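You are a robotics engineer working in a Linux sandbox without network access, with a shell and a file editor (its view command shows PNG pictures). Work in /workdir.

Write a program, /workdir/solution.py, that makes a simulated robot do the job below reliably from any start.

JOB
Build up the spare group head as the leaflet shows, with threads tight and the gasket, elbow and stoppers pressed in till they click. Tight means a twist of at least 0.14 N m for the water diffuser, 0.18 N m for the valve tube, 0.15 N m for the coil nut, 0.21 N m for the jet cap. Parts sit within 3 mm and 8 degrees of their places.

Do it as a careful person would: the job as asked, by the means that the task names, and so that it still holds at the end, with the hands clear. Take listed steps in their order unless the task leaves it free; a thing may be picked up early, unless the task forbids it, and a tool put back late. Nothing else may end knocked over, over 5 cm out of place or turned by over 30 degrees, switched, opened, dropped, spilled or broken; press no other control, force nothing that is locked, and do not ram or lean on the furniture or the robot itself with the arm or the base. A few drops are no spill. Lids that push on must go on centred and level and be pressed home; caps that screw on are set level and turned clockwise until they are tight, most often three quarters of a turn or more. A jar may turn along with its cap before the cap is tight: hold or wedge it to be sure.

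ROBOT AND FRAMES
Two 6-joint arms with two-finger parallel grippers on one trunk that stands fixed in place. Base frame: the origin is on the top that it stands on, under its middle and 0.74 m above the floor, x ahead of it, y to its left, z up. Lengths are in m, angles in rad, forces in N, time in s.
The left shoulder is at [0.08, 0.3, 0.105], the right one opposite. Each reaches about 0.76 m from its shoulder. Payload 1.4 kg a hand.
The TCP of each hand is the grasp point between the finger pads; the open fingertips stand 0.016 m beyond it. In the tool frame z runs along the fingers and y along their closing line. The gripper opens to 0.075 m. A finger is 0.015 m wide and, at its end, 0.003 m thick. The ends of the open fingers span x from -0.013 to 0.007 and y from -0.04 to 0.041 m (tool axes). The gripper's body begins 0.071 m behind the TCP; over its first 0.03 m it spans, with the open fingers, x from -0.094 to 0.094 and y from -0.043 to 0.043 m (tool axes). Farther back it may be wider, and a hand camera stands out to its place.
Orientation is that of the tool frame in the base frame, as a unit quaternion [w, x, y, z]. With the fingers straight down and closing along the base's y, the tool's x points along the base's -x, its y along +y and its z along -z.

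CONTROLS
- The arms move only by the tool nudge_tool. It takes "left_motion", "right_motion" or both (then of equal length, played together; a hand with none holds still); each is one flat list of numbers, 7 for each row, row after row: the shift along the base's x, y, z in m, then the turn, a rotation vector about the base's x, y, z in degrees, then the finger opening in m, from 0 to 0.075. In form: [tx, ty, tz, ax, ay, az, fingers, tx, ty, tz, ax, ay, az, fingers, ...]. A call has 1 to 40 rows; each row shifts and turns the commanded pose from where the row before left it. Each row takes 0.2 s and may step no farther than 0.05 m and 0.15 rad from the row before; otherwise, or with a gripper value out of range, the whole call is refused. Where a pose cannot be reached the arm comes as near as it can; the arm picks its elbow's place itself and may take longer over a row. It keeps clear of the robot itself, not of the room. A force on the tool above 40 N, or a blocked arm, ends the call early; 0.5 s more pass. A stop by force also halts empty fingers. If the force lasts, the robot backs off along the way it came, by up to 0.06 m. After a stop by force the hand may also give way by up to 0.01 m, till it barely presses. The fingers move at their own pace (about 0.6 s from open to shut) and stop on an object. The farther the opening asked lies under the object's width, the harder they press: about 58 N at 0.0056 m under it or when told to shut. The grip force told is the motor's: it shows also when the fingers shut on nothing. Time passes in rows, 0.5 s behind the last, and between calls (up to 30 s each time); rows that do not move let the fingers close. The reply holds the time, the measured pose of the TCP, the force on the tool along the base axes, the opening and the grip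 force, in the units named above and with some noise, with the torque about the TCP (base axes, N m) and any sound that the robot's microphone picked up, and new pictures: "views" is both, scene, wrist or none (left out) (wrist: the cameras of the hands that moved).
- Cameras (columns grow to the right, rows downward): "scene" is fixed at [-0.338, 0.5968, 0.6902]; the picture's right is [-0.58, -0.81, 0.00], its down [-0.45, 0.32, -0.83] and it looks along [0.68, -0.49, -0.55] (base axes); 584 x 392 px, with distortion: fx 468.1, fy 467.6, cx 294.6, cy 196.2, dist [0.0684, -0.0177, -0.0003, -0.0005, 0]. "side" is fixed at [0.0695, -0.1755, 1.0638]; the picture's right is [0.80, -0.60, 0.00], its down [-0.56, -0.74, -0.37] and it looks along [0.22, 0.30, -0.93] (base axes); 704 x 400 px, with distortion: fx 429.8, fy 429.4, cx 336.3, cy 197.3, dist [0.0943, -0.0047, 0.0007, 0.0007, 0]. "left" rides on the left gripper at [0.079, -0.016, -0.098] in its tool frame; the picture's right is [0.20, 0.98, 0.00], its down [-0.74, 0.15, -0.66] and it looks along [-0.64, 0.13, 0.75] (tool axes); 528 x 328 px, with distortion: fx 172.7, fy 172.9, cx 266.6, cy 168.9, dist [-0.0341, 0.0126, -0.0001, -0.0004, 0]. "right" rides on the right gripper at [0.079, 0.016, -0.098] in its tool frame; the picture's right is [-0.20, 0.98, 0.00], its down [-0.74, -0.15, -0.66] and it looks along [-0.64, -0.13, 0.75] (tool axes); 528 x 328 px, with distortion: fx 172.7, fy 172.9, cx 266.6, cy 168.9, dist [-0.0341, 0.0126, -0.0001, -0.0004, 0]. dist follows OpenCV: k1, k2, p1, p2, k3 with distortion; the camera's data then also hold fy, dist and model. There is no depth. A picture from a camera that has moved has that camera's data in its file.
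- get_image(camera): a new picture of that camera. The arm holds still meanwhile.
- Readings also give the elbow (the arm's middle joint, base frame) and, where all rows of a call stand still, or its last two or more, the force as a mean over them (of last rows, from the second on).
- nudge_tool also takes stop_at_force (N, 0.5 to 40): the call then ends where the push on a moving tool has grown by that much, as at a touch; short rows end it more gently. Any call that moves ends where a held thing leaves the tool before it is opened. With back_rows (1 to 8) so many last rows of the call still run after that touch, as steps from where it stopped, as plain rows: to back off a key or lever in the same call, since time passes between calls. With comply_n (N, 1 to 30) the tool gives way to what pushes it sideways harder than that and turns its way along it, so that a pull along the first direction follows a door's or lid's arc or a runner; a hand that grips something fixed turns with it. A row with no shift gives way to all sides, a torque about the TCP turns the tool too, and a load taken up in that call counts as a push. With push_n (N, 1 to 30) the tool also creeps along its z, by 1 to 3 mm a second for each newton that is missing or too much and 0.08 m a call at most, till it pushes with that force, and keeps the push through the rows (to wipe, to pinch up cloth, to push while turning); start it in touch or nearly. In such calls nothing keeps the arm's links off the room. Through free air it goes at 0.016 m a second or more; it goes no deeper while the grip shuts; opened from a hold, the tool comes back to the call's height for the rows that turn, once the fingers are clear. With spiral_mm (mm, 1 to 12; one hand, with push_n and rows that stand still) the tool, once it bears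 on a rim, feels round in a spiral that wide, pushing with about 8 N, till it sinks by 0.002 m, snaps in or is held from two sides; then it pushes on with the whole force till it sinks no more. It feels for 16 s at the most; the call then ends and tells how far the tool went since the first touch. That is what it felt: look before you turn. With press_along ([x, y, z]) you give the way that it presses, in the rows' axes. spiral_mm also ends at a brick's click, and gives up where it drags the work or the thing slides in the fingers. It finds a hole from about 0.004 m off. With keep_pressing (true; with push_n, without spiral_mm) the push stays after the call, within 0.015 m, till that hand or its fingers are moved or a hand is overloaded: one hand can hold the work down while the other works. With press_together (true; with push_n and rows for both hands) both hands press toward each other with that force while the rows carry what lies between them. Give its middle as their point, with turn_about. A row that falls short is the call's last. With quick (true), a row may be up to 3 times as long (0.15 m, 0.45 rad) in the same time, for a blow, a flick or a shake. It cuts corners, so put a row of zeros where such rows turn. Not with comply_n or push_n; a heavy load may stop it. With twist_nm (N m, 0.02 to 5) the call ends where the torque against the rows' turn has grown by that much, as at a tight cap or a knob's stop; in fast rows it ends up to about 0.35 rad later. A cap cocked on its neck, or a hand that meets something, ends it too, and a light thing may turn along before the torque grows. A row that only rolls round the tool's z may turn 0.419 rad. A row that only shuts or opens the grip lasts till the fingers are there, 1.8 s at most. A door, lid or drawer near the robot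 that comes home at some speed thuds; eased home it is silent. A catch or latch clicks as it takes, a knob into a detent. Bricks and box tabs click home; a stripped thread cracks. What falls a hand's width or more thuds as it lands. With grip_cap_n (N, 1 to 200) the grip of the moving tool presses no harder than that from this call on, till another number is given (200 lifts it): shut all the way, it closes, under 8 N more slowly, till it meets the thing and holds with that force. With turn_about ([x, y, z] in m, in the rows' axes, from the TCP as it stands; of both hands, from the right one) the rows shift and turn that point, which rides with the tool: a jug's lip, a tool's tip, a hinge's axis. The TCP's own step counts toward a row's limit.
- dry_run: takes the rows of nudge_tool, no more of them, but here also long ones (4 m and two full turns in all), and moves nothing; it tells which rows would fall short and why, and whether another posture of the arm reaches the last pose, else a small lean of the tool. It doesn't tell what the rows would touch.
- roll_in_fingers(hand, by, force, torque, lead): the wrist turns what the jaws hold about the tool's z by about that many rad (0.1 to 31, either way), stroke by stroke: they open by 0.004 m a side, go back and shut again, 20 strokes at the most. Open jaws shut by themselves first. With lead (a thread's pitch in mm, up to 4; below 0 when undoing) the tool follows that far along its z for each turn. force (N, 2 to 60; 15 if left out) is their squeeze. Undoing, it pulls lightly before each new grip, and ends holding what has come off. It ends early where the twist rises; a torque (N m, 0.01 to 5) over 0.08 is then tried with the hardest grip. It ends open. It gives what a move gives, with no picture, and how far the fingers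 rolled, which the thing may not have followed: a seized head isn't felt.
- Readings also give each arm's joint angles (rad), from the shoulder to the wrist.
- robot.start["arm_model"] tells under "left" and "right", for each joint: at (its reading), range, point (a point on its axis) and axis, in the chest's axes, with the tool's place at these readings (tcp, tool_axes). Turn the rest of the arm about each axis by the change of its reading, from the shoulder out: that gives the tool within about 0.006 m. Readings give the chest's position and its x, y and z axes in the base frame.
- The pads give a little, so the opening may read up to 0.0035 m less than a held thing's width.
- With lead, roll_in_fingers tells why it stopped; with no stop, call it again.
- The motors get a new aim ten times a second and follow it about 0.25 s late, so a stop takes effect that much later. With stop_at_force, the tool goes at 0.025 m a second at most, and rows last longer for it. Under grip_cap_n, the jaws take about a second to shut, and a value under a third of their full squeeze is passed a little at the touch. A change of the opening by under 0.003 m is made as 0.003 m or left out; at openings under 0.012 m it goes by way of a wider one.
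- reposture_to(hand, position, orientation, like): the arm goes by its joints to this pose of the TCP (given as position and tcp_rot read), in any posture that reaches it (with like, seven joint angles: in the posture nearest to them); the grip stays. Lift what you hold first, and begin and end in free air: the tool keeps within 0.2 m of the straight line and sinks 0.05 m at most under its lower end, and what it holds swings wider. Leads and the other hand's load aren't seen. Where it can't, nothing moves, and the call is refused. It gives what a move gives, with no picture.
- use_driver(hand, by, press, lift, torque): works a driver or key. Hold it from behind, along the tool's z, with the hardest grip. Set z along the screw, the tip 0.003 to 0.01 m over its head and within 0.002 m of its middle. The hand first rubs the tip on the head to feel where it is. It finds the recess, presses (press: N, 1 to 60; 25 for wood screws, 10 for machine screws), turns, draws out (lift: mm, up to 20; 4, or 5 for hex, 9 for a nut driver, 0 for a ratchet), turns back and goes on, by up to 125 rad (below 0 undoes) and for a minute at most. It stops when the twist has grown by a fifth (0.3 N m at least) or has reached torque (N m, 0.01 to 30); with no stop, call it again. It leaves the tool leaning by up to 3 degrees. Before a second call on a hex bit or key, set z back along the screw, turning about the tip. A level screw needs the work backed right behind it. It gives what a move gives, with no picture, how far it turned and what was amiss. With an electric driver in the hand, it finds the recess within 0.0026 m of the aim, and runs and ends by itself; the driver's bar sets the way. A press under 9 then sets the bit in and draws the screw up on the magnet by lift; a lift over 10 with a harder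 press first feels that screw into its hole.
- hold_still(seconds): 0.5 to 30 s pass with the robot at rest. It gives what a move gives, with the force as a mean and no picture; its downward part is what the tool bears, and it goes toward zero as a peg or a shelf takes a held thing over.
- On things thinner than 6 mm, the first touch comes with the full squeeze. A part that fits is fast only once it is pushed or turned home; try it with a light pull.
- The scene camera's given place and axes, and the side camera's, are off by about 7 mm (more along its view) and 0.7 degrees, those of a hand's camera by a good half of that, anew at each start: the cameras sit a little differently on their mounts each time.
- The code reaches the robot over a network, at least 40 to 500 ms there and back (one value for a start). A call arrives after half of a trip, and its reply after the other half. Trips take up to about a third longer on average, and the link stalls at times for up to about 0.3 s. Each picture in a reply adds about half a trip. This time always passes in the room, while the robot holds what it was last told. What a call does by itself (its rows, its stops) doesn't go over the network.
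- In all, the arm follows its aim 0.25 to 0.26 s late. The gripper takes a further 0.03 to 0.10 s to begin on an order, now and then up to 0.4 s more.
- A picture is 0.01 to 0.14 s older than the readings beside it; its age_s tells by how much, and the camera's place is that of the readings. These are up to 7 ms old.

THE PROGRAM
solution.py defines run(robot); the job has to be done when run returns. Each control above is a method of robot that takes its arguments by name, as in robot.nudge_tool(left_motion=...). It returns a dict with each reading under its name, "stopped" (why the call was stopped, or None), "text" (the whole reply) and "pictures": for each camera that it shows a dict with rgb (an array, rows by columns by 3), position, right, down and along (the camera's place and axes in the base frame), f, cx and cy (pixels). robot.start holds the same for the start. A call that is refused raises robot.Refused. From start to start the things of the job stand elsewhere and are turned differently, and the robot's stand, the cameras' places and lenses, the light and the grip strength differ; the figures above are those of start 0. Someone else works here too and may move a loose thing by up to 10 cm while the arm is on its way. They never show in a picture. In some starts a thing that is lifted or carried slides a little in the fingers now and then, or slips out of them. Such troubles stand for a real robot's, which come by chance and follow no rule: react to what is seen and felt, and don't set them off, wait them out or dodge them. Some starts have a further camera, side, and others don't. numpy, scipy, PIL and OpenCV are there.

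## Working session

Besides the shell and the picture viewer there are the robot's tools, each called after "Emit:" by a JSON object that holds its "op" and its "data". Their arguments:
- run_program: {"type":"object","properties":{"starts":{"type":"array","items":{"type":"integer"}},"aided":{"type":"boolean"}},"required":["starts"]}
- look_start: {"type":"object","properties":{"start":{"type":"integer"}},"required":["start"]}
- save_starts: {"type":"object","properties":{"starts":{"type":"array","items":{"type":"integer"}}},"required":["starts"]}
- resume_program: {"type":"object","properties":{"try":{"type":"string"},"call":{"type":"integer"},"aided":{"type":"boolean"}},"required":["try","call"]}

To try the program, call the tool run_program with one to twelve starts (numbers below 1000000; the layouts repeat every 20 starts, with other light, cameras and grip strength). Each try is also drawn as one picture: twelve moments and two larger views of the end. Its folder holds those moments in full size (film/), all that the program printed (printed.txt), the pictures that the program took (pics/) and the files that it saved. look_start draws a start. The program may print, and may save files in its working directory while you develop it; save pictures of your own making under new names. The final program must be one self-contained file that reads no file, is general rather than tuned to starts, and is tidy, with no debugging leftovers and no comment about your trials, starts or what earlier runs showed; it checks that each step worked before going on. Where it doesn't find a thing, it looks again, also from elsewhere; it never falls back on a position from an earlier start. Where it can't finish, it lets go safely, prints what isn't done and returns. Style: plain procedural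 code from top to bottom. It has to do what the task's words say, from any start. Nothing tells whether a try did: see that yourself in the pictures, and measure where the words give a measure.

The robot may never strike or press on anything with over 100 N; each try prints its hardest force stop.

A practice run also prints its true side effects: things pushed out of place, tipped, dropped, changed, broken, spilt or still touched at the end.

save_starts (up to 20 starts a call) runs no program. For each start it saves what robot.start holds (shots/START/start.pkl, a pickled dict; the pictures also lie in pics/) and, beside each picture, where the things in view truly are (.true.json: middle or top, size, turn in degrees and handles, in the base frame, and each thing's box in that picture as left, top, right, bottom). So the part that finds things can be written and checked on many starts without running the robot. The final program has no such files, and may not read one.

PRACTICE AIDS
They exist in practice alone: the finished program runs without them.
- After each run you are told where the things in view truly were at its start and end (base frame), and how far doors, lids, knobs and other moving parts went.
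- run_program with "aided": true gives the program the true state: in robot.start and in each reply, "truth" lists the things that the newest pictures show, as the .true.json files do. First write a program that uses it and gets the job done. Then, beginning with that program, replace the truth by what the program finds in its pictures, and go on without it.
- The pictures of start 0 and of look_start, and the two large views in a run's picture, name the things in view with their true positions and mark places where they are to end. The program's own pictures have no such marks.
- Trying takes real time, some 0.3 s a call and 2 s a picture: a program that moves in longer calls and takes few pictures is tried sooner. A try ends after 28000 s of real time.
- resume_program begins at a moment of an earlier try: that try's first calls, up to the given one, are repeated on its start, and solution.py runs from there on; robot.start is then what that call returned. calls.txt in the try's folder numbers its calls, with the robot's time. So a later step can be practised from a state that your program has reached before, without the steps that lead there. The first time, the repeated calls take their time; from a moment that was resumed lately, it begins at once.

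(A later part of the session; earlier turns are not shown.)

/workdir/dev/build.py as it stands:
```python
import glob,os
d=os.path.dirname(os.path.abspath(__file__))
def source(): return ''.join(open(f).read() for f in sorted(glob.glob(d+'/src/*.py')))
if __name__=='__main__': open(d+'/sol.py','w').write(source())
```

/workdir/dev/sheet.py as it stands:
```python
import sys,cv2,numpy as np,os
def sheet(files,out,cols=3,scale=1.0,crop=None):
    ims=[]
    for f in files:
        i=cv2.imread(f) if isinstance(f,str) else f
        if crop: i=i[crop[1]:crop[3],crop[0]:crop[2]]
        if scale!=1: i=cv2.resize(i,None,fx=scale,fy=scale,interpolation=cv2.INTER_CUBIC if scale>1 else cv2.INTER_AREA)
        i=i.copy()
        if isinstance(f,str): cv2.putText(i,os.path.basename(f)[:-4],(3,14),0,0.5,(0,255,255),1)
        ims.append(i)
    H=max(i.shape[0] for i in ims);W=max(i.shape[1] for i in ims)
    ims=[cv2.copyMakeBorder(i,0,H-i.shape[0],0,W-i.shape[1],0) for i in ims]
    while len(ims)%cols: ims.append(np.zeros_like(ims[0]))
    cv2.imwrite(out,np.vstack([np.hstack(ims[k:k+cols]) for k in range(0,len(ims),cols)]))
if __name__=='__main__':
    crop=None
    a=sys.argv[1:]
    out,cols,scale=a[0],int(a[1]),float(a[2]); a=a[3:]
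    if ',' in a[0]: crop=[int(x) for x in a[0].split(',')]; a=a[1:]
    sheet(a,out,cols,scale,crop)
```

```bash
cd /workdir; cat dev/src/e_room.py dev/src/f_survey.py
```

```text
# ---------------------------------------------------------------- the room
# Obstacles are kept as a map of heights. job.ground holds the furniture; the head, the trays and the parts are
# drawn on it, and the map is widened by three margins: for the fingertips, the fingers and the rest of the hand.

CELL, CORNER, CELLS = 2, np.array([-200, -800]), (800, 420)
MARGINS = np.array([2, 5, 11])


def cells(points):
    return (np.asarray(points)[..., :2] - CORNER) / CELL


def rim_points(solid):
    corners = circle(solid.middle, solid.radius, 0, 5)[:, :2] if solid.corners is None else solid.corners
    return np.array([[*corner, z] for corner in corners for z in (solid.low, solid.high)])


def built():
    """The head's shape with the parts that are on it."""
    return HEAD + job.added


def loose(*without):
    """The shapes and poses of the parts that lie about."""
    return [(SHAPES[part.name], part.pose) for part in job.parts
            if part.pose is not None and not any(part is other for other in without)]


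def partner(hand):
    return job.hands[hand is job.hands[0]]


def map_room(hand, *without, least=0):
    """Draws the map afresh for this hand, without these parts."""
    heights = np.zeros(CELLS, "f4")
    for body in ("left tray", "right tray"):
        rim = np.round(cells(moved(body_pose(body), rim_points(TRAY[0])[::2]) * 0.98 + body_pose(body)[:3, 3] * 0.02))
        cv2.fillConvexPoly(heights, rim.astype("i4"), FLOOR)
        cv2.polylines(heights, [rim.astype("i4")], True, TRAY[0].high, 2)
    things = [(built(), body_pose("head")), (ROBOT, at()), (PARKED, at(*parking(partner(hand))[:2, 3]))]
    solids = [moved(pose, rim_points(solid)) for shape, pose in things + loose(*without) for solid in shape]
    for points in sorted(solids, key=lambda points: points[:, 2].max()):
        cv2.fillConvexPoly(heights, cv2.convexHull(np.round(cells(points)).astype("i4")), points[:, 2].max())
    heights = np.maximum(np.maximum(heights, least), job.ground)
    job.heights = np.array([cv2.dilate(heights, round_kernel(2 * margin)) + margin - 2 for margin in MARGINS])


def round_kernel(size):
    return cv2.getStructuringElement(cv2.MORPH_ELLIPSE, (int(size) // CELL | 1,) * 2)


def hand_points(hand, width):
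    """Points all over the hand, in the tool's frame, each with the number of its margin."""
    points = []
    for z in (16, 12, 8, 2, -4, -12, -20, -30, -40, -50, -62):
        front = np.interp(z, [-66, -36, 7], [-92, -47, -7.5])
        thick = np.interp(z, [-62, -16, 16], [27, 7.6, 3.3])
        points += [[x, side * (width / 2 + y), z, z < -4] for side in (1, -1)
                   for x in np.linspace(front, 7.5, 3 - int(front) // 20)
                   for y in (0, np.interp(x, [front, max(front + 1, -8)], [3 + max(0, -z - 40), thick]))]
    body = grid(np.linspace(-94, 10, 6), np.linspace(-1, 1, 5) * max(43, width / 2 + 28), [-68, -104], [2])
    camera = grid([60, 80, 100], np.array([-23, 0, 23]) - 16 * hand.side, [-88, -128], [2])
    return np.vstack([points, body, camera])


def clearance(hand, poses, width, least_margin=0, load=None):
    """How high the hand, the wrist and the load stay above the map in each of these poses."""
    points = hand_points(hand, width)
    if load is not None:
        points = np.vstack([points, np.c_[load, np.zeros(len(load))]])
    motors = (arm_shape(hand, poses)[1][:, :, None] + 38 * np.vstack([np.eye(3)[:2], -np.eye(3)]))
    places = np.hstack([points[:, :3] @ np.swapaxes(poses[:, :3, :3], 1, 2) + poses[:, None, :3, 3],
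                        motors.reshape(len(poses), -1, 3)])
    margin = np.r_[np.maximum(points[:, 3], least_margin), [2] * 10].astype(int)
    index = np.clip(cells(places) + 0.5, 0, np.array(CELLS[::-1]) - 1).astype(int)
    return (places[..., 2] - job.heights[margin, index[..., 1], index[..., 0]]).min(1)


def load_points(hand):
    if hand.held is not None:
        return moved(hand.held.grip, np.vstack([rim_points(solid) for solid in SHAPES[hand.held.name]]))


def polar(hand, radius, swing, z, lean):
    return posture([*hand.base + radius * rotation([0, 0, np.radians(swing)])[:2, 0], z], swing, lean)


def route(hand, goal, width):
    """The shortest way to the goal that keeps well clear of everything, over two stops at the most."""
    start, load = where(hand), load_points(hand)
    stops = [raised(end, by) for end in (start, goal) for by in (25, 50, 80, 120)]
    stops += [polar(hand, radius, hand.side * swing, z, lean) for swing in range(-80, 61, 20)
              for radius, z, lean in ((200, 130, 0), (280, 120, 10), (360, 110, 15), (440, 110, 20), (520, 110, 30),
                                      (240, 190, 20), (320, 180, 25), (400, 180, 25), (480, 170, 30))]
    stops = [start, goal] + [stop for stop in stops if reach_margin(hand, stop)[0] > 2]
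    room = clearance(hand, np.array(stops), width, 2, load)
    known = {}

    def passable(first, second):
        if first != second and (first, second) not in known:
            poses = np.array(steps(hand, stops[first], stops[second], 8))
            ends = [room[end] if end < 2 else 0 for end in (first, second)]
            near = [norm(poses[:, :2, 3] - stops[end][:2, 3], axis=1) < 6 for end in (first, second)]
            least = np.minimum(0, np.minimum(ends[0] * near[0], ends[1] * near[1]) - 3 * (near[0] | near[1]))
            known[first, second] = (reach_margin(hand, poses).min() > 0.5
                                    and (clearance(hand, poses, width, 2, load) >= least).all())
        return first == second or known[first, second]

    places = np.array([[*stop[:3, 3], *60 * stop[:2, 0]] for stop in stops])
    apart = norm(places[:, None] - places, axis=2) + 30 * (1 - np.eye(len(stops)))
    for pair in np.argsort(apart[0][:, None] + apart + apart[1], axis=None):
        first, second = divmod(pair, len(stops))
        if passable(0, first) and passable(second, 1) and passable(first, second):
            return [stops[stop] for stop in dict.fromkeys([first, second, 1]) if stop]
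    raise Trouble("no clear way for the %s arm" % hand.name)


def parking(hand):
    return polar(hand, 240, 45 * hand.side, 170, 10)


def travel(hand, goal, width=None, **options):
    """Takes the hand to the goal by a clear way, after parking the other one."""
    other = partner(hand)
    if norm(where(other)[:3, 3] - parking(other)[:3, 3]) > 30:
        travel(other, parking(other))
    map_room(hand, hand.held, least=26)
    hand.aim = read_pose(hand)
    widest = opening(hand) if width is None else max(width, opening(hand))
    stops = route(hand, goal, widest)
    return move(hand, *[stop for stop in stops[:-1] for _ in range(2)], goal, width=width, **options)


def strain(hand, poses, width, rise):
    """How awkward each tool pose is, with the way down to it from this height; inf where it is impossible."""
    cost = np.zeros(len(poses))
    for height in np.linspace(0, rise, 2 + int(rise / 20)):
        lifted = at(z=height) @ poses
        margin, room = reach_margin(hand, lifted), clearance(hand, lifted, width)
        spare = clearance(hand, at(z=8) @ lifted, width + 6, 1)
        cost = np.maximum(cost, np.where((margin > 1.5) & (room > 0), 0, np.inf)
                          + np.maximum(7 - margin, 0) + np.clip(5 - spare, 0, 20) / 3)
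    angles = np.degrees(arm_shape(hand, poses)[0])
    return cost + np.abs(angles[:, 4]) / 15 + (angles[:, 5] / 60) ** 2


# ---------------------------------------------------------------- finding the head and the trays

# Where the left hand looks from: x, y, z, heading, lean, opening. The right hand does the mirror image.
LOOKOUTS = [(300, 300, 140, 0, 0, 75), (270, 460, 150, 0, 0, 75), (250, 480, 150, 70, 0, 75), (245, 330, 140, 20, 0, 30),
            (300, 360, 130, -85, 0, 75), (290, 170, 130, -100, 0, 75), (270, 140, 140, 0, 0, 75),
            (230, 100, 110, -40, 25, 30), (200, 100, 130, 20, 0, 75), (290, 260, 160, 40, 15, 75)]


def chroma(colours):
    """Green against red and blue against green, whatever the brightness."""
    return np.diff(np.log(colours + 8), axis=-1)


def map_points(z, every=2):
    rows, columns = np.mgrid[:CELLS[0]:every, :CELLS[1]:every]
    return np.dstack([CORNER[0] + CELL * columns, CORNER[1] + CELL * rows, z + 0 * rows])


def glimpse(view, points, farthest=520):
    """The picture's colours at these points, and how much each counts."""
    ahead = moved(inv(view.camera), points)
    spots = pixels(view, ahead)
    distance = norm(ahead, axis=-1)
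    weight = nearest(view.free, spots) * (ahead[..., 2] > 0.4 * distance) * (distance < farthest) * (250 / distance) ** 3
    return sample(view.image, spots), weight


def learn_tint(hand, views):
    """Notes the table's colour, which is the greenest around, as this hand's camera shows it."""
    points = grid(np.arange(120, 380, 8), np.arange(-500, 500, 8), [0])
    tints = np.vstack([chroma(colours[weight > 0]) for colours, weight in (glimpse(view, points) for view in views)])
    green = tints[:, 0] - tints[:, 1]
    hand.tint = np.median(tints[green > np.percentile(green, 70)], axis=0)
    for _ in range(3):
        hand.tint = np.median(tints[norm(tints - hand.tint, axis=1) < 0.06], axis=0)


def table_and_blue(view, points):
    """Whether the points look like the table, whether like the trays and the head's plate, and their weights."""
    colours, weight = glimpse(view, points)
    tint = chroma(colours) - view.hand.tint
    return norm(tint, axis=-1) < 0.075, (tint[..., 1] > 0.11) & (tint[..., 0] > -0.17), weight


def colour_maps(views):
    total = np.zeros((3, *map_points(0).shape[:2]), "f4")
    for view in views:
        table, blue, weight = table_and_blue(view, map_points(4))
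        total += weight * np.array([table, blue, 1 + 0 * weight])
    return total[:2] / (total[2] + 0.05), total[2] / (total[2] + 0.05)


def best_rectangle(inside, around, halves, allowed):
    """The pose of the rectangle that is best filled by one map and framed by the other."""
    offsets = 2 * CELL * np.dstack(np.mgrid[-42:43, -42:43][::-1])
    best = -np.inf, None
    for yaw in range(-90, 90, 4):
        beyond = (np.abs(offsets @ at(yaw=yaw)[:2, :2]) - halves).max(2)
        kernels = [mask / mask.sum() for mask in (beyond < 0, (beyond > 0) & (beyond < 20))]
        merit = allowed * (cv2.filter2D(inside, -1, kernels[0]) + cv2.filter2D(around, -1, kernels[1]) / 2)
        cell = np.unravel_index(merit.argmax(), merit.shape)
        best = max(best, (merit[cell], at(*map_points(0)[cell], yaw)), key=lambda choice: choice[0])
    return best[1]


def body_shape(body):
    return built() if body == "head" else TRAY


def in_sight(view, body):
    """How much of the body the picture shows, weighted by how near it is."""
    corners = body_shape(body)[0].corners
    points = grid(*np.linspace(corners.min(0), corners.max(0), 9).T, [10])
    return np.minimum(glimpse(view, moved(body_pose(body), points))[1], 1).mean()


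def adjust(views, bodies, method, reaches):
    """Fits the calibration and the bodies' places to all the pictures at once."""
    belief, before = inv(job.doubt), job.state
    for reach in reaches:
        square, pull = belief.copy(), belief @ (before - job.state)
        for view in views:
            place_view(view)
            for body in bodies:
                if in_sight(view, body) > 0.05:
                    slopes, noise = body_doubt(view, body)
                    more = method(view, body_shape(body), body_pose(body), reach)
                    share = slopes.T @ inv(more[0] @ noise + np.eye(6) * max(1, reach / 2) ** 2 * 4)
                    square, pull = square + share @ more[0] @ slopes, pull + share @ more[1]
        job.state = job.state + np.linalg.solve(square, pull)
    job.doubt = inv(square)
    for view in views:
        place_view(view)


def likeness(views, body, pose, method):
    """How well a body that is put at this pose can be laid on the three pictures that show it best."""
    total = 0
    put_body(body, pose, 10, 4)
    for view in sorted(views, key=lambda view: -in_sight(view, body))[:3]:
        slopes, noise = body_doubt(view, body)
        total += fit([view], body_shape(body), pose, slopes @ job.doubt @ slopes.T + noise, (25, 20, 12, 8, 5, 3), method=method).total
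    return total


def find_bodies(views, bodies):
    """Finds these bodies afresh: roughly by their colours, then exactly by their edges."""
    (table, blue), known = colour_maps(views)
    points, filled = map_points(0), known - table + blue / 2
    near = (points[..., 0] > 150) & (points[..., 0] < 420)
    for body, side in (("left tray", 1), ("right tray", -1), ("head", 0)):
        if body in bodies:
            allowed = near & (side * points[..., 1] > 60 if side else np.abs(points[..., 1]) < 300)
            rough = best_rectangle(blue if side else filled, table, body_shape(body)[0].corners.max(0), allowed)
            ways = [rough, rough @ at(yaw=90)][:1 + abs(side)]
            put_body(body, max(ways, key=lambda pose: likeness(views, body, pose, by_colour)), 15, 6)
        filled[(np.abs(moved(inv(body_pose(body)), points)[..., :2]) < TRAY[0].corners.max(0)).all(2)] = 0
    adjust(views, bodies, by_colour, (30, 25, 20, 15, 10, 7, 5, 4, 3))
    if "head" in bodies:
        near = [view for view in views if in_sight(view, "head") > 0.15]
        ways = [sum(fit([view], built(), body_pose("head") @ at(yaw=yaw), spread(2, 2, 2, 0.5, 0.5, 0.5)).total
                    for view in near) for yaw in (0, 180)]
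        job.state[BODIES["head"]][2] += np.pi * np.argmax(ways)
        adjust(near, ["head"], by_edges, (3, 2, 2))
    for view in views:
        place_view(view)


def within(body, points, grow=0):
    half = body_shape(body)[0].corners.max(0)
    return (np.abs(moved(inv(body_pose(body)), points)[..., :2]) < half + grow).all(-1)


def map_ground(views):
    """Maps the furniture: whatever else covers the table, and the bench that begins behind its far edge."""
    points, votes = map_points(0, 1), 0
    for view in views:
        table, _, weight = table_and_blue(view, points)
        votes += table * np.minimum(weight, 0.5)
    table = cv2.morphologyEx((votes > 0.3).astype("u1"), cv2.MORPH_OPEN, round_kernel(10))
    _, labels, sizes, _ = cv2.connectedComponentsWithStats(table)
    table = labels == 1 + sizes[1:, cv2.CC_STAT_AREA].argmax()
    x, y = points[..., 0], points[..., 1]
    ends = [np.median((x * table).max(1)[np.abs(y[:, 0] - middle) < 150]) for middle in (-200, 200)]
    beyond = x - np.mean(ends) - y * (ends[1] - ends[0]) / 400
    covered = ~table & (beyond < 0) & (x > 130) & ~np.any([within(body, points, 8) for body in BODIES], axis=0)
    covered = cv2.dilate(cv2.morphologyEx(covered.astype("u1"), cv2.MORPH_OPEN, round_kernel(50)), round_kernel(10))
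    inside = CELL * cv2.distanceTransform(covered, cv2.DIST_L2, 3)
    job.ground = np.maximum(covered * np.clip(38 + inside / 2, 48, 105), 400 * (beyond > 28)).astype("f4")
    job.bare = (job.ground == 0) & (beyond < 0) & (x > 110)


def steady(view):
    """Shifts the picture's camera a little, so that the bodies in it lie exactly where they are known to be."""
    belief, tool, shift = inv(2 * JITTER), view.tool, np.zeros(6)
    bodies = [body for body in BODIES if in_sight(view, body) > 0.05]
    for reach in (5, 3, 2):
        square, pull = belief.copy(), -belief @ shift
        for body in bodies:
            across = -carry_twist(inv(body_pose(body)) @ view.tool)
            more = by_colour(view, body_shape(body), body_pose(body), reach)
            square, pull = square + across.T @ more[0] @ across / 2, pull + across.T @ more[1] / 2
        shift += np.linalg.solve(square, pull)
        view.tool = tool @ twist(shift)
        view.camera = view.tool @ view.mount


def best_views(views, place, most=5):
    weights = [glimpse(view, place + grid([-12, 12], [-12, 12], [12]))[1].mean() for view in views]
    return [views[index] for index in np.argsort(weights)[::-1][:most] if weights[index] > 0.2]
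```

```bash
cd /workdir; cat dev/src/f_tracing.py dev/src/h_job.py dev/tools.py
```

```text
# ---------------------------------------------------------------- finding the parts

def height_of(name):
    return max(solid.high for solid in SHAPES[name])


def girth_of(name):
    return max(solid.radius for solid in SHAPES[name])


def period_of(name):
    """After how many degrees a part looks the same again; nought if it is round."""
    sides = [len(solid.corners) for solid in SHAPES[name] if solid.corners is not None]
    return 0 if not sides else 60 if sides == [6] else 360


def support(points):
    """The height of what a part would stand on."""
    return np.select([within("head", points), within("left tray", points) | within("right tray", points)],
                     [HEAD[0].high, FLOOR], 0)


def hue(views, name, poses):
    """How well the colours fit the part's own in each pose, from nought to one."""
    solid, own = SHAPES[name][0], np.array(TINTS.get(name, PLAIN))
    radius = (solid.hole + solid.radius) / 2 if solid.hole else solid.radius * (0.75 if name == "valve tube" else 0.4)
    spots = circle(solid.middle, radius, solid.high - 1, 99)[::2, :3]
    points = spots @ np.swapaxes(poses[:, :3, :3], 1, 2) + poses[:, None, :3, 3]
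    total, count = np.zeros(len(poses)), 1
    for view in views:
        colours, weight = glimpse(view, points)
        miss = norm(chroma(colours) - view.hand.tint - own, axis=-1) / (0.05 + 0.3 * norm(own - PLAIN))
        total, count = total + ((weight > 0) * np.exp(-miss ** 2 / 2)).sum(1), count + (weight > 0).sum(1)
    return total / count


def ways_to_rest(name, lying):
    """The poses in which a part may rest on a level top at the origin."""
    if lying:
        tipped = at(-height_of(name) / 2, 0, 0.9 * girth_of(name)) @ twist([0, 0, 0, 0, np.pi / 2, 0])
        return [at(yaw=yaw) @ tipped for yaw in range(0, 360, 15)]
    ways = [at(yaw=yaw) for yaw in {0: [0], 60: [0, 30], 360: [0, 22, 45, 67]}[period_of(name)]]
    return ways + [at(z=PEG_TOP - FLOOR)] * (height_of(name) < 4)


def polish(views, name, pose, sigma=2):
    """Lays a part that rests at a known height on the pictures."""
    shape, period, standing = SHAPES[name], period_of(name), tilt_of(pose) < 45
    place, turned = at(*pose[:3, 3]), at(*-pose[:3, 3]) @ pose
    yaws = np.arange(0, period or 1, 7.5) if standing else span(10, 5)
    for _ in range(2):
        tries = [place @ at(*shift) @ turned for shift in grid(span(1.5 * sigma, 1), span(1.5 * sigma, 1))]
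        total, count = scores(views, shape, place @ turned, tries, 3)
        place = at(*tries[np.argmax(total / np.sqrt(count + 10))][:3, 3])
        if len(yaws) == 1:
            break
        tries = [at(yaw=yaw) @ turned for yaw in yaws]
        turned = max(tries, key=lambda turn: np.subtract(*scores(views, shape, place @ turn, [place @ turn], 3) * np.c_[1, 0.1].T))
        yaws = span(5, 5)
    level = carry_twist(inv(turned))
    doubt = level @ spread(sigma, sigma, 0.5, 0.3, 0.3, 5 if period or not standing else 0.01) @ level.T
    found = fit(views, shape, place @ turned, doubt, (2, 1.5, 1.5))
    found.merit = found.match + 0.35 * hue(views, name, found.pose[None])[0]
    return found


def vacant(part, places):
    """Whether the other parts leave room for this one at these places."""
    free = np.ones(len(places), bool)
    for other in job.parts:
        if other is not part and other.pose is not None:
            apart = norm(places[:, :2] - middle_of(other)[:2], axis=1)
            free &= apart > girth_of(other.name) * 0.8 + girth_of(part.name) * 0.7
    return free


def free_places(part, middle, radius):
    """The places near the middle where the part may stand."""
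    places = grid(span(radius, 3), span(radius, 3), [0]) + [*middle[:2], 0]
    places = places[nearest(job.bare, cells(places))]
    places[:, 2] = support(places)
    return places[vacant(part, places) & ~within("head", places, -8)]


def middle_of(part):
    return moved(part.pose, [0, 0, height_of(part.name) / 2])


def sightings(views, part, places, lying=False, most=5):
    """The likeliest poses of the part among these places, the best first."""
    shape, rough = SHAPES[part.name], []
    tiles, labels = np.unique(places[:, :2] // 75, axis=0, return_inverse=True)
    for label in range(len(tiles)):
        own = places[labels.ravel() == label]
        near = best_views(views, own.mean(0), 4)
        for way in ways_to_rest(part.name, lying) if near else []:
            poses = np.tile(way, (len(own), 1, 1))
            poses[:, :3, 3] += own
            colour = hue(near, part.name, poses)
            poses, colour = poses[colour > 0.12], colour[colour > 0.12]
            if len(poses):
                total, count = scores(near, shape, at(*own.mean(0)) @ way, poses, max(3, girth_of(part.name) / 3))
                merit = total / (count + 10) + 0.2 * colour
                rough += [(merit[index], poses[index]) for index in np.argsort(-merit)[:12]]
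    found = []
    for _, pose in sorted(rough, key=lambda choice: -choice[0]):
        if len(found) < most and all(norm(pose[:3, 3] - other.pose[:3, 3]) > 7 for other in found):
            found.append(polish(best_views(views, pose[:3, 3]), part.name, pose))
    return sorted(found, key=lambda one: -one.merit)


def find_parts(views, parts, middle, radius):
    """Gives each of these parts the best sighting that no other part explains better."""
    choices = []
    for part in parts:
        places = free_places(part, middle, radius)
        found = sightings(views, part, places)
        if height_of(part.name) > girth_of(part.name) * 1.3 and not (found and found[0].merit > 0.5):
            found += sightings(views, part, places, lying=True)
        choices += [(one, part) for one in found]
    for found, part in sorted(choices, key=lambda choice: -choice[0].merit):
        if part.pose is None and found.merit > 0.36 and vacant(part, found.pose[None, :3, 3])[0]:
            part.pose = found.pose
            FOUND(part, found)  #dev


def survey():
    """Looks the table over with both hands, calibrates them, and finds the head, the trays and the parts."""
    views = [new_view(hand, job.reply) for hand in job.hands]
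    for hand in job.hands:
        own = []
        for x, y, z, heading, lean, width in LOOKOUTS:
            own.append(look(hand, posture([x, hand.side * y, z], hand.side * heading, lean), width=width, pace=45))
        move(hand, parking(hand), pace=45)
        calibrate_mount(hand, own[:5])
        for view in own:
            aim_view(view)
        learn_tint(hand, own)
        views += own
    for view in views:
        aim_view(view)
    find_bodies(views, BODIES)
    map_ground(views)
    for view in views:
        steady(view)
    for names in BY_SIZE:
        find_parts(views, [part for part in job.parts if part.name in names], [280, 0], 700)


def look_around(places):
    """Pictures of these places from three sides, each by the hand that is nearer to it."""
    views = []
    for place, turn in itertools.product(places, (-70, 0, 70)):
        hand = min(job.hands, key=lambda hand: norm(place[:2] - hand.base))
        radial, radius = bearing(place[:2] - hand.base), norm(place[:2] - hand.base)
        choices = grid(np.arange(200, 520, 30), [-20, 0, 20], [100, 125, 150, 180], [0, 15, 30])
        poses = np.array([at(*polar(hand, out, radial + swing, z, 0)[:3, 3]) @ posture([0, 0, 0], radial + turn, lean)
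                          for out, swing, z, lean in choices])
        ahead = np.array([moved(inv(pose @ hand.camera), [*place[:2], 10]) for pose in poses])
        cost = norm(ahead, axis=1) + 4 * np.degrees(np.arccos(ahead @ [0, -0.3, 0.954] / norm(ahead, axis=1)))
        map_room(hand, least=50)
        cost += np.where((reach_margin(hand, poses) > 3) & (clearance(hand, poses, 75, 2) > 0), 0, np.inf)
        if np.isfinite(cost.min()):
            views.append(new_view(hand, travel(hand, poses[cost.argmin()], 75, rest=2, views="wrist")))
    return views


def look_for(part, last):
    """Searches for a part ever more widely, beginning where it was last known to be."""
    part.pose, views = None, []
    ring = [last + [x, y, 0] for x, y in ((0, 120), (0, -120), (-100, 0))]
    everywhere = grid([270], [-480, -330, -170, 0, 170, 330, 480], [0])
    for places, radius in (([last], 120), (ring, 240), (everywhere, 1000)):
        fresh = look_around(places)
        for view in fresh:
            steady(view)
            view.blockers = [(built(), body_pose("head"))]
        views = views[:3] + fresh
        find_parts(views, [part], last, radius)
        if part.pose is not None:
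            return
    raise Trouble("the %s is nowhere to be seen" % part.name)


def sight_head(view):
    """Returns the head's pose as this picture shows it."""
    shift = observe(view, "head")
    if shift is None:
        believed = body_pose("head")
        put_body("head", seek([view], built(), believed, span(18, 2), span(18, 2), span(9, 1.5), spacing=6), 2, 1)
        shift = observe(view, "head")
        if shift is None:
            put_body("head", believed, 2, 1)
            job.head_lost = True
            raise Trouble("the head is not where it was")
    return shift @ body_pose("head")


# ---------------------------------------------------------------- the job

def fetch(part):
    """Finds the part and takes it with a hand that can fit it, by way of the table if need be."""
    for _ in range(6):
        if part.pose is None:
            look_for(part, part.last)
        part.last = middle_of(part)
        plan = plan_fitting(part, part.pose)
        direct = plan.cost < np.inf
        if not direct:
            plan = plan_relay(part)
        note(" plan", job.robot.n, plan.hand.name, "cost %.1f lean %.0f" % (plan.cost, 180 - tilt_of(plan.hold)), "direct" if direct else plan.target[:3, 3])  #dev
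        if pick_up(plan.hand, part, plan.hold):
            if direct:
                return plan.hand, inv(body_pose("head")) @ plan.target
            put_down(plan.hand, plan.target)
    raise Trouble("the %s could not be fetched" % part.name)


def add_to_head(part):
    """Makes a fitted part a piece of the head's shape."""
    how = part.how
    for solid in SHAPES[part.name]:
        low, high = solid.low + how.seat[2, 3], solid.high + how.seat[2, 3]
        if solid.corners is not None and how.keyed:
            job.added.append(prism(solid.corners + how.seat[:2, 3], low, high, "", solid.hole))
        else:
            edges = solid.edges.replace("b", "") if solid.corners is None else ""
            job.added.append(disc(solid.radius, low, high, edges, solid.hole, *how.seat[:2, 3]))
    job.parts = [other for other in job.parts if other is not part]


def recover(part):
    """Gets the hands clear after a step that went wrong."""
    for hand in job.hands:
        hand.aim = read_pose(hand)
        if hand.held is not None and opening(hand) < part.how.width - 5:
            part.last, hand.held = where(hand)[:3, 3], None
        if norm(where(hand)[:3, 3] - parking(hand)[:3, 3]) > 30:
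            if hand.held is None:
                play(hand, [], min(75, max(opening(hand), part.how.width) + 8), rest=3)
            move(hand, raised(where(hand), 25), pace=10)


def fit_part(part):
    """One step of the leaflet."""
    how, hand, seat, clicks = part.how, None, None, job.clicks
    for _ in range(4):
        try:
            if not part.placed:
                if hand is None or hand.held is None:
                    hand, seat = fetch(part)
                clicks = job.clicks
                insert(hand, seat)
                part.placed = True
            if how.torque:
                hand = screw(part)
            elif how.press is not None and job.clicks == clicks:
                move(hand, raised(where(hand), 25), pace=10)
                hand = press(part)
            inspect(hand, part)
            return add_to_head(part)
        except Trouble as trouble:
            note("TROUBLE", job.robot.n, trouble, true_local(part.name))  #dev
            recover(part)
    raise Trouble("the %s is not fitted" % part.name)


def start_job(robot):
    job.robot, job.reply, job.clicks, job.added, job.head_lost = robot, dict(robot.start), 0, [], False
    start_calibration()
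    job.hands = [new_hand("left", 0), new_hand("right", 1)]
    job.parts = [SimpleNamespace(name=how.name, how=how, pose=None, placed=False, last=np.array([280, 0, 0]))
                 for how in LEAFLET]
import sys,os,pickle,json,glob,copy
sys.path.insert(0,'/workdir/dev')
import build
for _f in sorted(glob.glob('/workdir/dev/src/*.py')): exec(compile(open(_f).read(),_f,'exec'),globals())
from sheet import sheet
np.set_printoptions(precision=2,suppress=True,linewidth=170)
def load(fn):
    out=[];f=open(fn,'rb')
    while True:
        try: out.append(pickle.load(f))
        except EOFError: return out
def offline(start):
    start_job(SimpleNamespace(start=start));del job.robot;job.left,job.right=job.hands
def view_of(r,h):
    job.reply={**job.reply,**r};return new_view(getattr(job,h),r)
def draw(view,items,scale=3,crop=None,rot=True,label=''):
    im=np.clip(view.image[...,::-1],0,255).astype('u1');x0=y0=0
    if crop is not None:
        x0,y0,x1,y1=[int(v) for v in crop];x0,y0=int(np.clip(x0,-300,528)),int(np.clip(y0,-300,328));x1,y1=x0+int(crop[2]-crop[0]),y0+int(crop[3]-crop[1])
        im=cv2.copyMakeBorder(im,400,400,400,400,0)[y0+400:y1+400,x0+400:x1+400]
    im=cv2.resize(im,None,fx=scale,fy=scale,interpolation=cv2.INTER_CUBIC)
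    for k,it in enumerate(items):
        if isinstance(it,tuple):
            uv=project(view,moved(it[1],outline(view,it[0],it[1],2.5)[:,:3]));uv=uv[nearest(view.free,uv)]
        else: uv=it
        for u in uv:
            if np.abs(u).max()<2500: cv2.circle(im,tuple((((u-[x0,y0]+.5)*scale-.5)*16).astype(int)),12,[(255,0,255),(0,0,255),(0,255,255),(255,255,0)][k%4],-1,cv2.LINE_AA,4)
    if rot: im=cv2.rotate(im,cv2.ROTATE_180)
    if label: cv2.putText(im,label,(2,12),0,.45,(0,255,255),1)
    return im
def around(view,items,point,half=30,size=240,label=''):
    u=project(view,np.array(point,float));return draw(view,items,size/(2*half),(u[0]-half,u[1]-half,u[0]+half,u[1]+half),label=label)
class Logged:
    """Passes calls to the robot and keeps them in log.pkl."""
    def __init__(s,robot,first=0): s.r=robot;s.n=first;s.Refused=robot.Refused;s.start=robot.start;s.put('start',{},robot.start)
    def put(s,name,kw,r):
        r={**r,'pictures':{k:v for k,v in r.get('pictures',{}).items() if name!='start' or k in('left','right')}}
        with open('log.pkl','ab') as f: pickle.dump((s.n,name,kw,r),f)
    def __getattr__(s,name):
        def call(**kw):
            snap(s.n);r=getattr(s.r,name)(**kw);s.n+=1;s.put(name,kw,r)
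            for h in(job.left,job.right): h.last_aim=h.aim;h.last_width=h.width
            t=extra_text(r);job.truths=(getattr(job,'truths',[])+[r['truth']])[-1:] if r.get('truth') else getattr(job,'truths',[])
            if t: note(f'  #{s.n} {name}:',t)
            return r
        return call
def extra_text(r): return ' | '.join(l for l in r['text'].split('\n') if not l.startswith(('clock','left_','right_','chest','left joints','right joints','truth','stops so far')))
def note(*a):
    if not hasattr(job,'robot'): return print(*a)
    with open('notes.txt','a') as f: print(*a,file=f)
def checkpoint(name):
    d={k:v for k,v in vars(job).items() if k not in('robot','views')};d['reply']={k:v for k,v in job.reply.items() if k!='pictures'}
    pickle.dump((job.robot.n,d),open(f'cp_{name}.pkl','wb'));note('CHECKPOINT',name,'call',job.robot.n)
def restore(robot,path):
    n,d=pickle.load(open('/workdir/runs/'+path,'rb'));vars(job).update(d);job.robot=Logged(robot,n);job.reply={**job.reply,**robot.start}
def truth(name,r=None):
    t=(r or job.reply).get('truth');t=t.get('things',t) if isinstance(t,dict) else t
    return [x for x in t or [] if x['name']==name]
def show(hand,tag=''):
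    W=where(hand);e=untwist(read_pose(hand)@inv(hand.aim))[3:]
    note(f'#{job.robot.n}',tag,hand.name[0],W[:3,3].round(1),'lag',(read_pose(hand)[:3,3]-hand.aim[:3,3]).round(1),np.degrees(e).round(1),'F',force(hand),'M',job.reply[hand.name+'_wrist_torque'],'w',round(opening(hand),1),job.reply[hand.name+'_grasp_force'])
def save(im,name): cv2.imwrite(name+'.png',im)
DBG=[]
def DEBUG(view,part,found,tag):
    t=truth(part.name);P=found.pose;c=moved(P,[0,0,max(s.high for s in SHAPES[part.name])/2])
    if t: t=min(t,key=lambda t:norm(1000*np.array(t['centre'])-c))
    note(f'  {tag} m{found.match:.2f} n{found.count:.0f}',*(['err',(c-1000*np.array(t['centre'])).round(1),'yaw %.0f tilt %.1f/%d'%(wrap(yaw_of(P)-t['yaw']),tilt_of(P),t['tilt'])] if t else []))
    half=max(s.radius for s in SHAPES[part.name])*1.5+18
    DBG.append(around(view,[(SHAPES[part.name],P)],c,half,260,f'{job.robot.n} {tag} {found.match:.2f}'))
def flush(cols=6):
    snap(job.robot.n)
    if DBG: sheet(DBG,'dbg.png',cols)
def true_local(name,r=None):
    H=truth('spare group head',r) or [job.true_head];job.true_head=H=H[0];H=at(1000*H['centre'][0],1000*H['centre'][1],0,H['yaw'])
    return ' '.join('<%.1f %.1f z%d-%d y%d t%d>'%(*moved(inv(H),1000*np.array(t['centre']))[:2],*np.round(1000*np.array(t['foot_top_z'])),round(wrap(t['yaw']-yaw_of(H))),t['tilt']) for t in truth(name,r))
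def true_parts(things):
    out=[]
    for t in things:
        if t['name'] in SHAPES:
            P=at(1000*t['centre'][0],1000*t['centre'][1],1000*t['foot_top_z'][0],t['yaw'])
            P=P@at(y={'solenoid coil':5,'drain elbow':-6.5}.get(t['name'],0));out.append(SimpleNamespace(name=t['name'],pose=P))
    return out
def part_named(name,k=0): return [p for p in job.parts if p.name==name][k]

def snap(n):
    d={k:v for k,v in vars(job).items() if k not in('robot','views','heights','ground')};d['reply']={k:v for k,v in job.reply.items() if k!='pictures'}
    with open('snaps.pkl','ab') as f: pickle.dump((n,d),f)
    if hasattr(job,'ground') and not os.path.exists('ground.pkl'): pickle.dump(job.ground,open('ground.pkl','wb'))
def resume(robot,run,n):
    """State just before call n+1 of that run."""
    run=glob.glob('/workdir/runs/%03d_*'%run)[0];d=dict(load(run+'/snaps.pkl'))[n];vars(job).update(d)
    if os.path.exists(run+'/ground.pkl'): job.ground=pickle.load(open(run+'/ground.pkl','rb'))
    for h in(job.left,job.right):
        h.aim,h.width=getattr(h,'last_aim',h.aim),getattr(h,'last_width',h.width)
        if job.reply.get('stopped'): h.aim=read_pose(h)
    if robot: job.robot=Logged(robot,n);job.reply={**job.reply,**robot.start}
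    return job.left,job.right

def survey_log(k):
    """Start, views and true things of a logged survey."""
    log=load((glob.glob('/workdir/runs/03[12]_start%d/log.pkl'%k))[0]);start=log[0][3];offline(start);views=[];T={}
    for n,nm,kw,r in log:
        job.reply={**job.reply,**r}
        for h in('left','right'):
            if h in r['pictures']: views.append(new_view(getattr(job,h),r))
        t=r.get('truth') or [];t=t.get('things',t) if isinstance(t,dict) else t
        for x in t: T[x['name'],tuple(np.round(x['centre'],2))]=x
    return views,list(T.values())
def VERBOSE(*a): pass
def true_head(T):
    H=[t for t in T if t['name']=='spare group head'][0];return at(1000*H['centre'][0],1000*H['centre'][1],0,H['yaw'])
def calibrated(k):
    views,T=survey_log(k);job.state,job.doubt,job.left.tint,job.right.tint=pickle.load(open(f'/tmp/cal/{k}.pkl','rb'))
    for v in views: aim_view(v)
    return views,T
def local_truth(views,T):
    """True parts, moved into the estimated world by a shift per tray that fits best."""
    parts=true_parts(T);G=body_pose('head')@inv(true_head(T))
    for side in(1,-1):
        own=[p for p in parts if side*(p.pose[1,3]-body_pose('head')[1,3])>0];sh=grid(span(20,1.5),span(20,1.5));tot=0
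        for p in own:
            p.pose=G@p.pose
            if p.name in('water diffuser','valve seal','blue gasket','coil nut','coil washer','copper ring'):
                tot=tot+scores(best_views(views,p.pose[:3,3]),SHAPES[p.name],p.pose,[at(*s)@p.pose for s in sh],4)[0]
        for p in own: p.pose=at(*sh[tot.argmax()])@p.pose
    return parts

def FOUND(part,found):
    if hasattr(job,'robot'): note('  found',part.name,middle_of(part).round(),'tilt %.0f merit %.2f'%(tilt_of(part.pose),found.merit))
def OBSERVED(view,body,found,change,chi):
    note('   obs',body,'m%.2f n%d'%(found.match,found.count),np.r_[change[:3],np.degrees(change[3:])].round(1),'chi %.0f'%chi)
def begin(robot):
    job.robot=None;L=Logged.__new__(Logged);start_job(robot);job.left,job.right=job.hands;job.robot=Logged(robot)
def steps_of(ks):
    todo=[p for k in ks for p in job.parts if p.how.name==LEAFLET[k].name and p.how.seat[1,3]==LEAFLET[k].seat[1,3]]
    import time,traceback
    for p in todo:
        note('STEP',p.name,job.robot.n,'clock',job.reply['clock'],time.strftime('%H:%M:%S'));job.current=p
        try: fit_part(p);note('DONE',p.name,true_local(p.name))
        except Exception: note('FAILED',traceback.format_exc()[-900:]);break
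        finally: flush(8)
```

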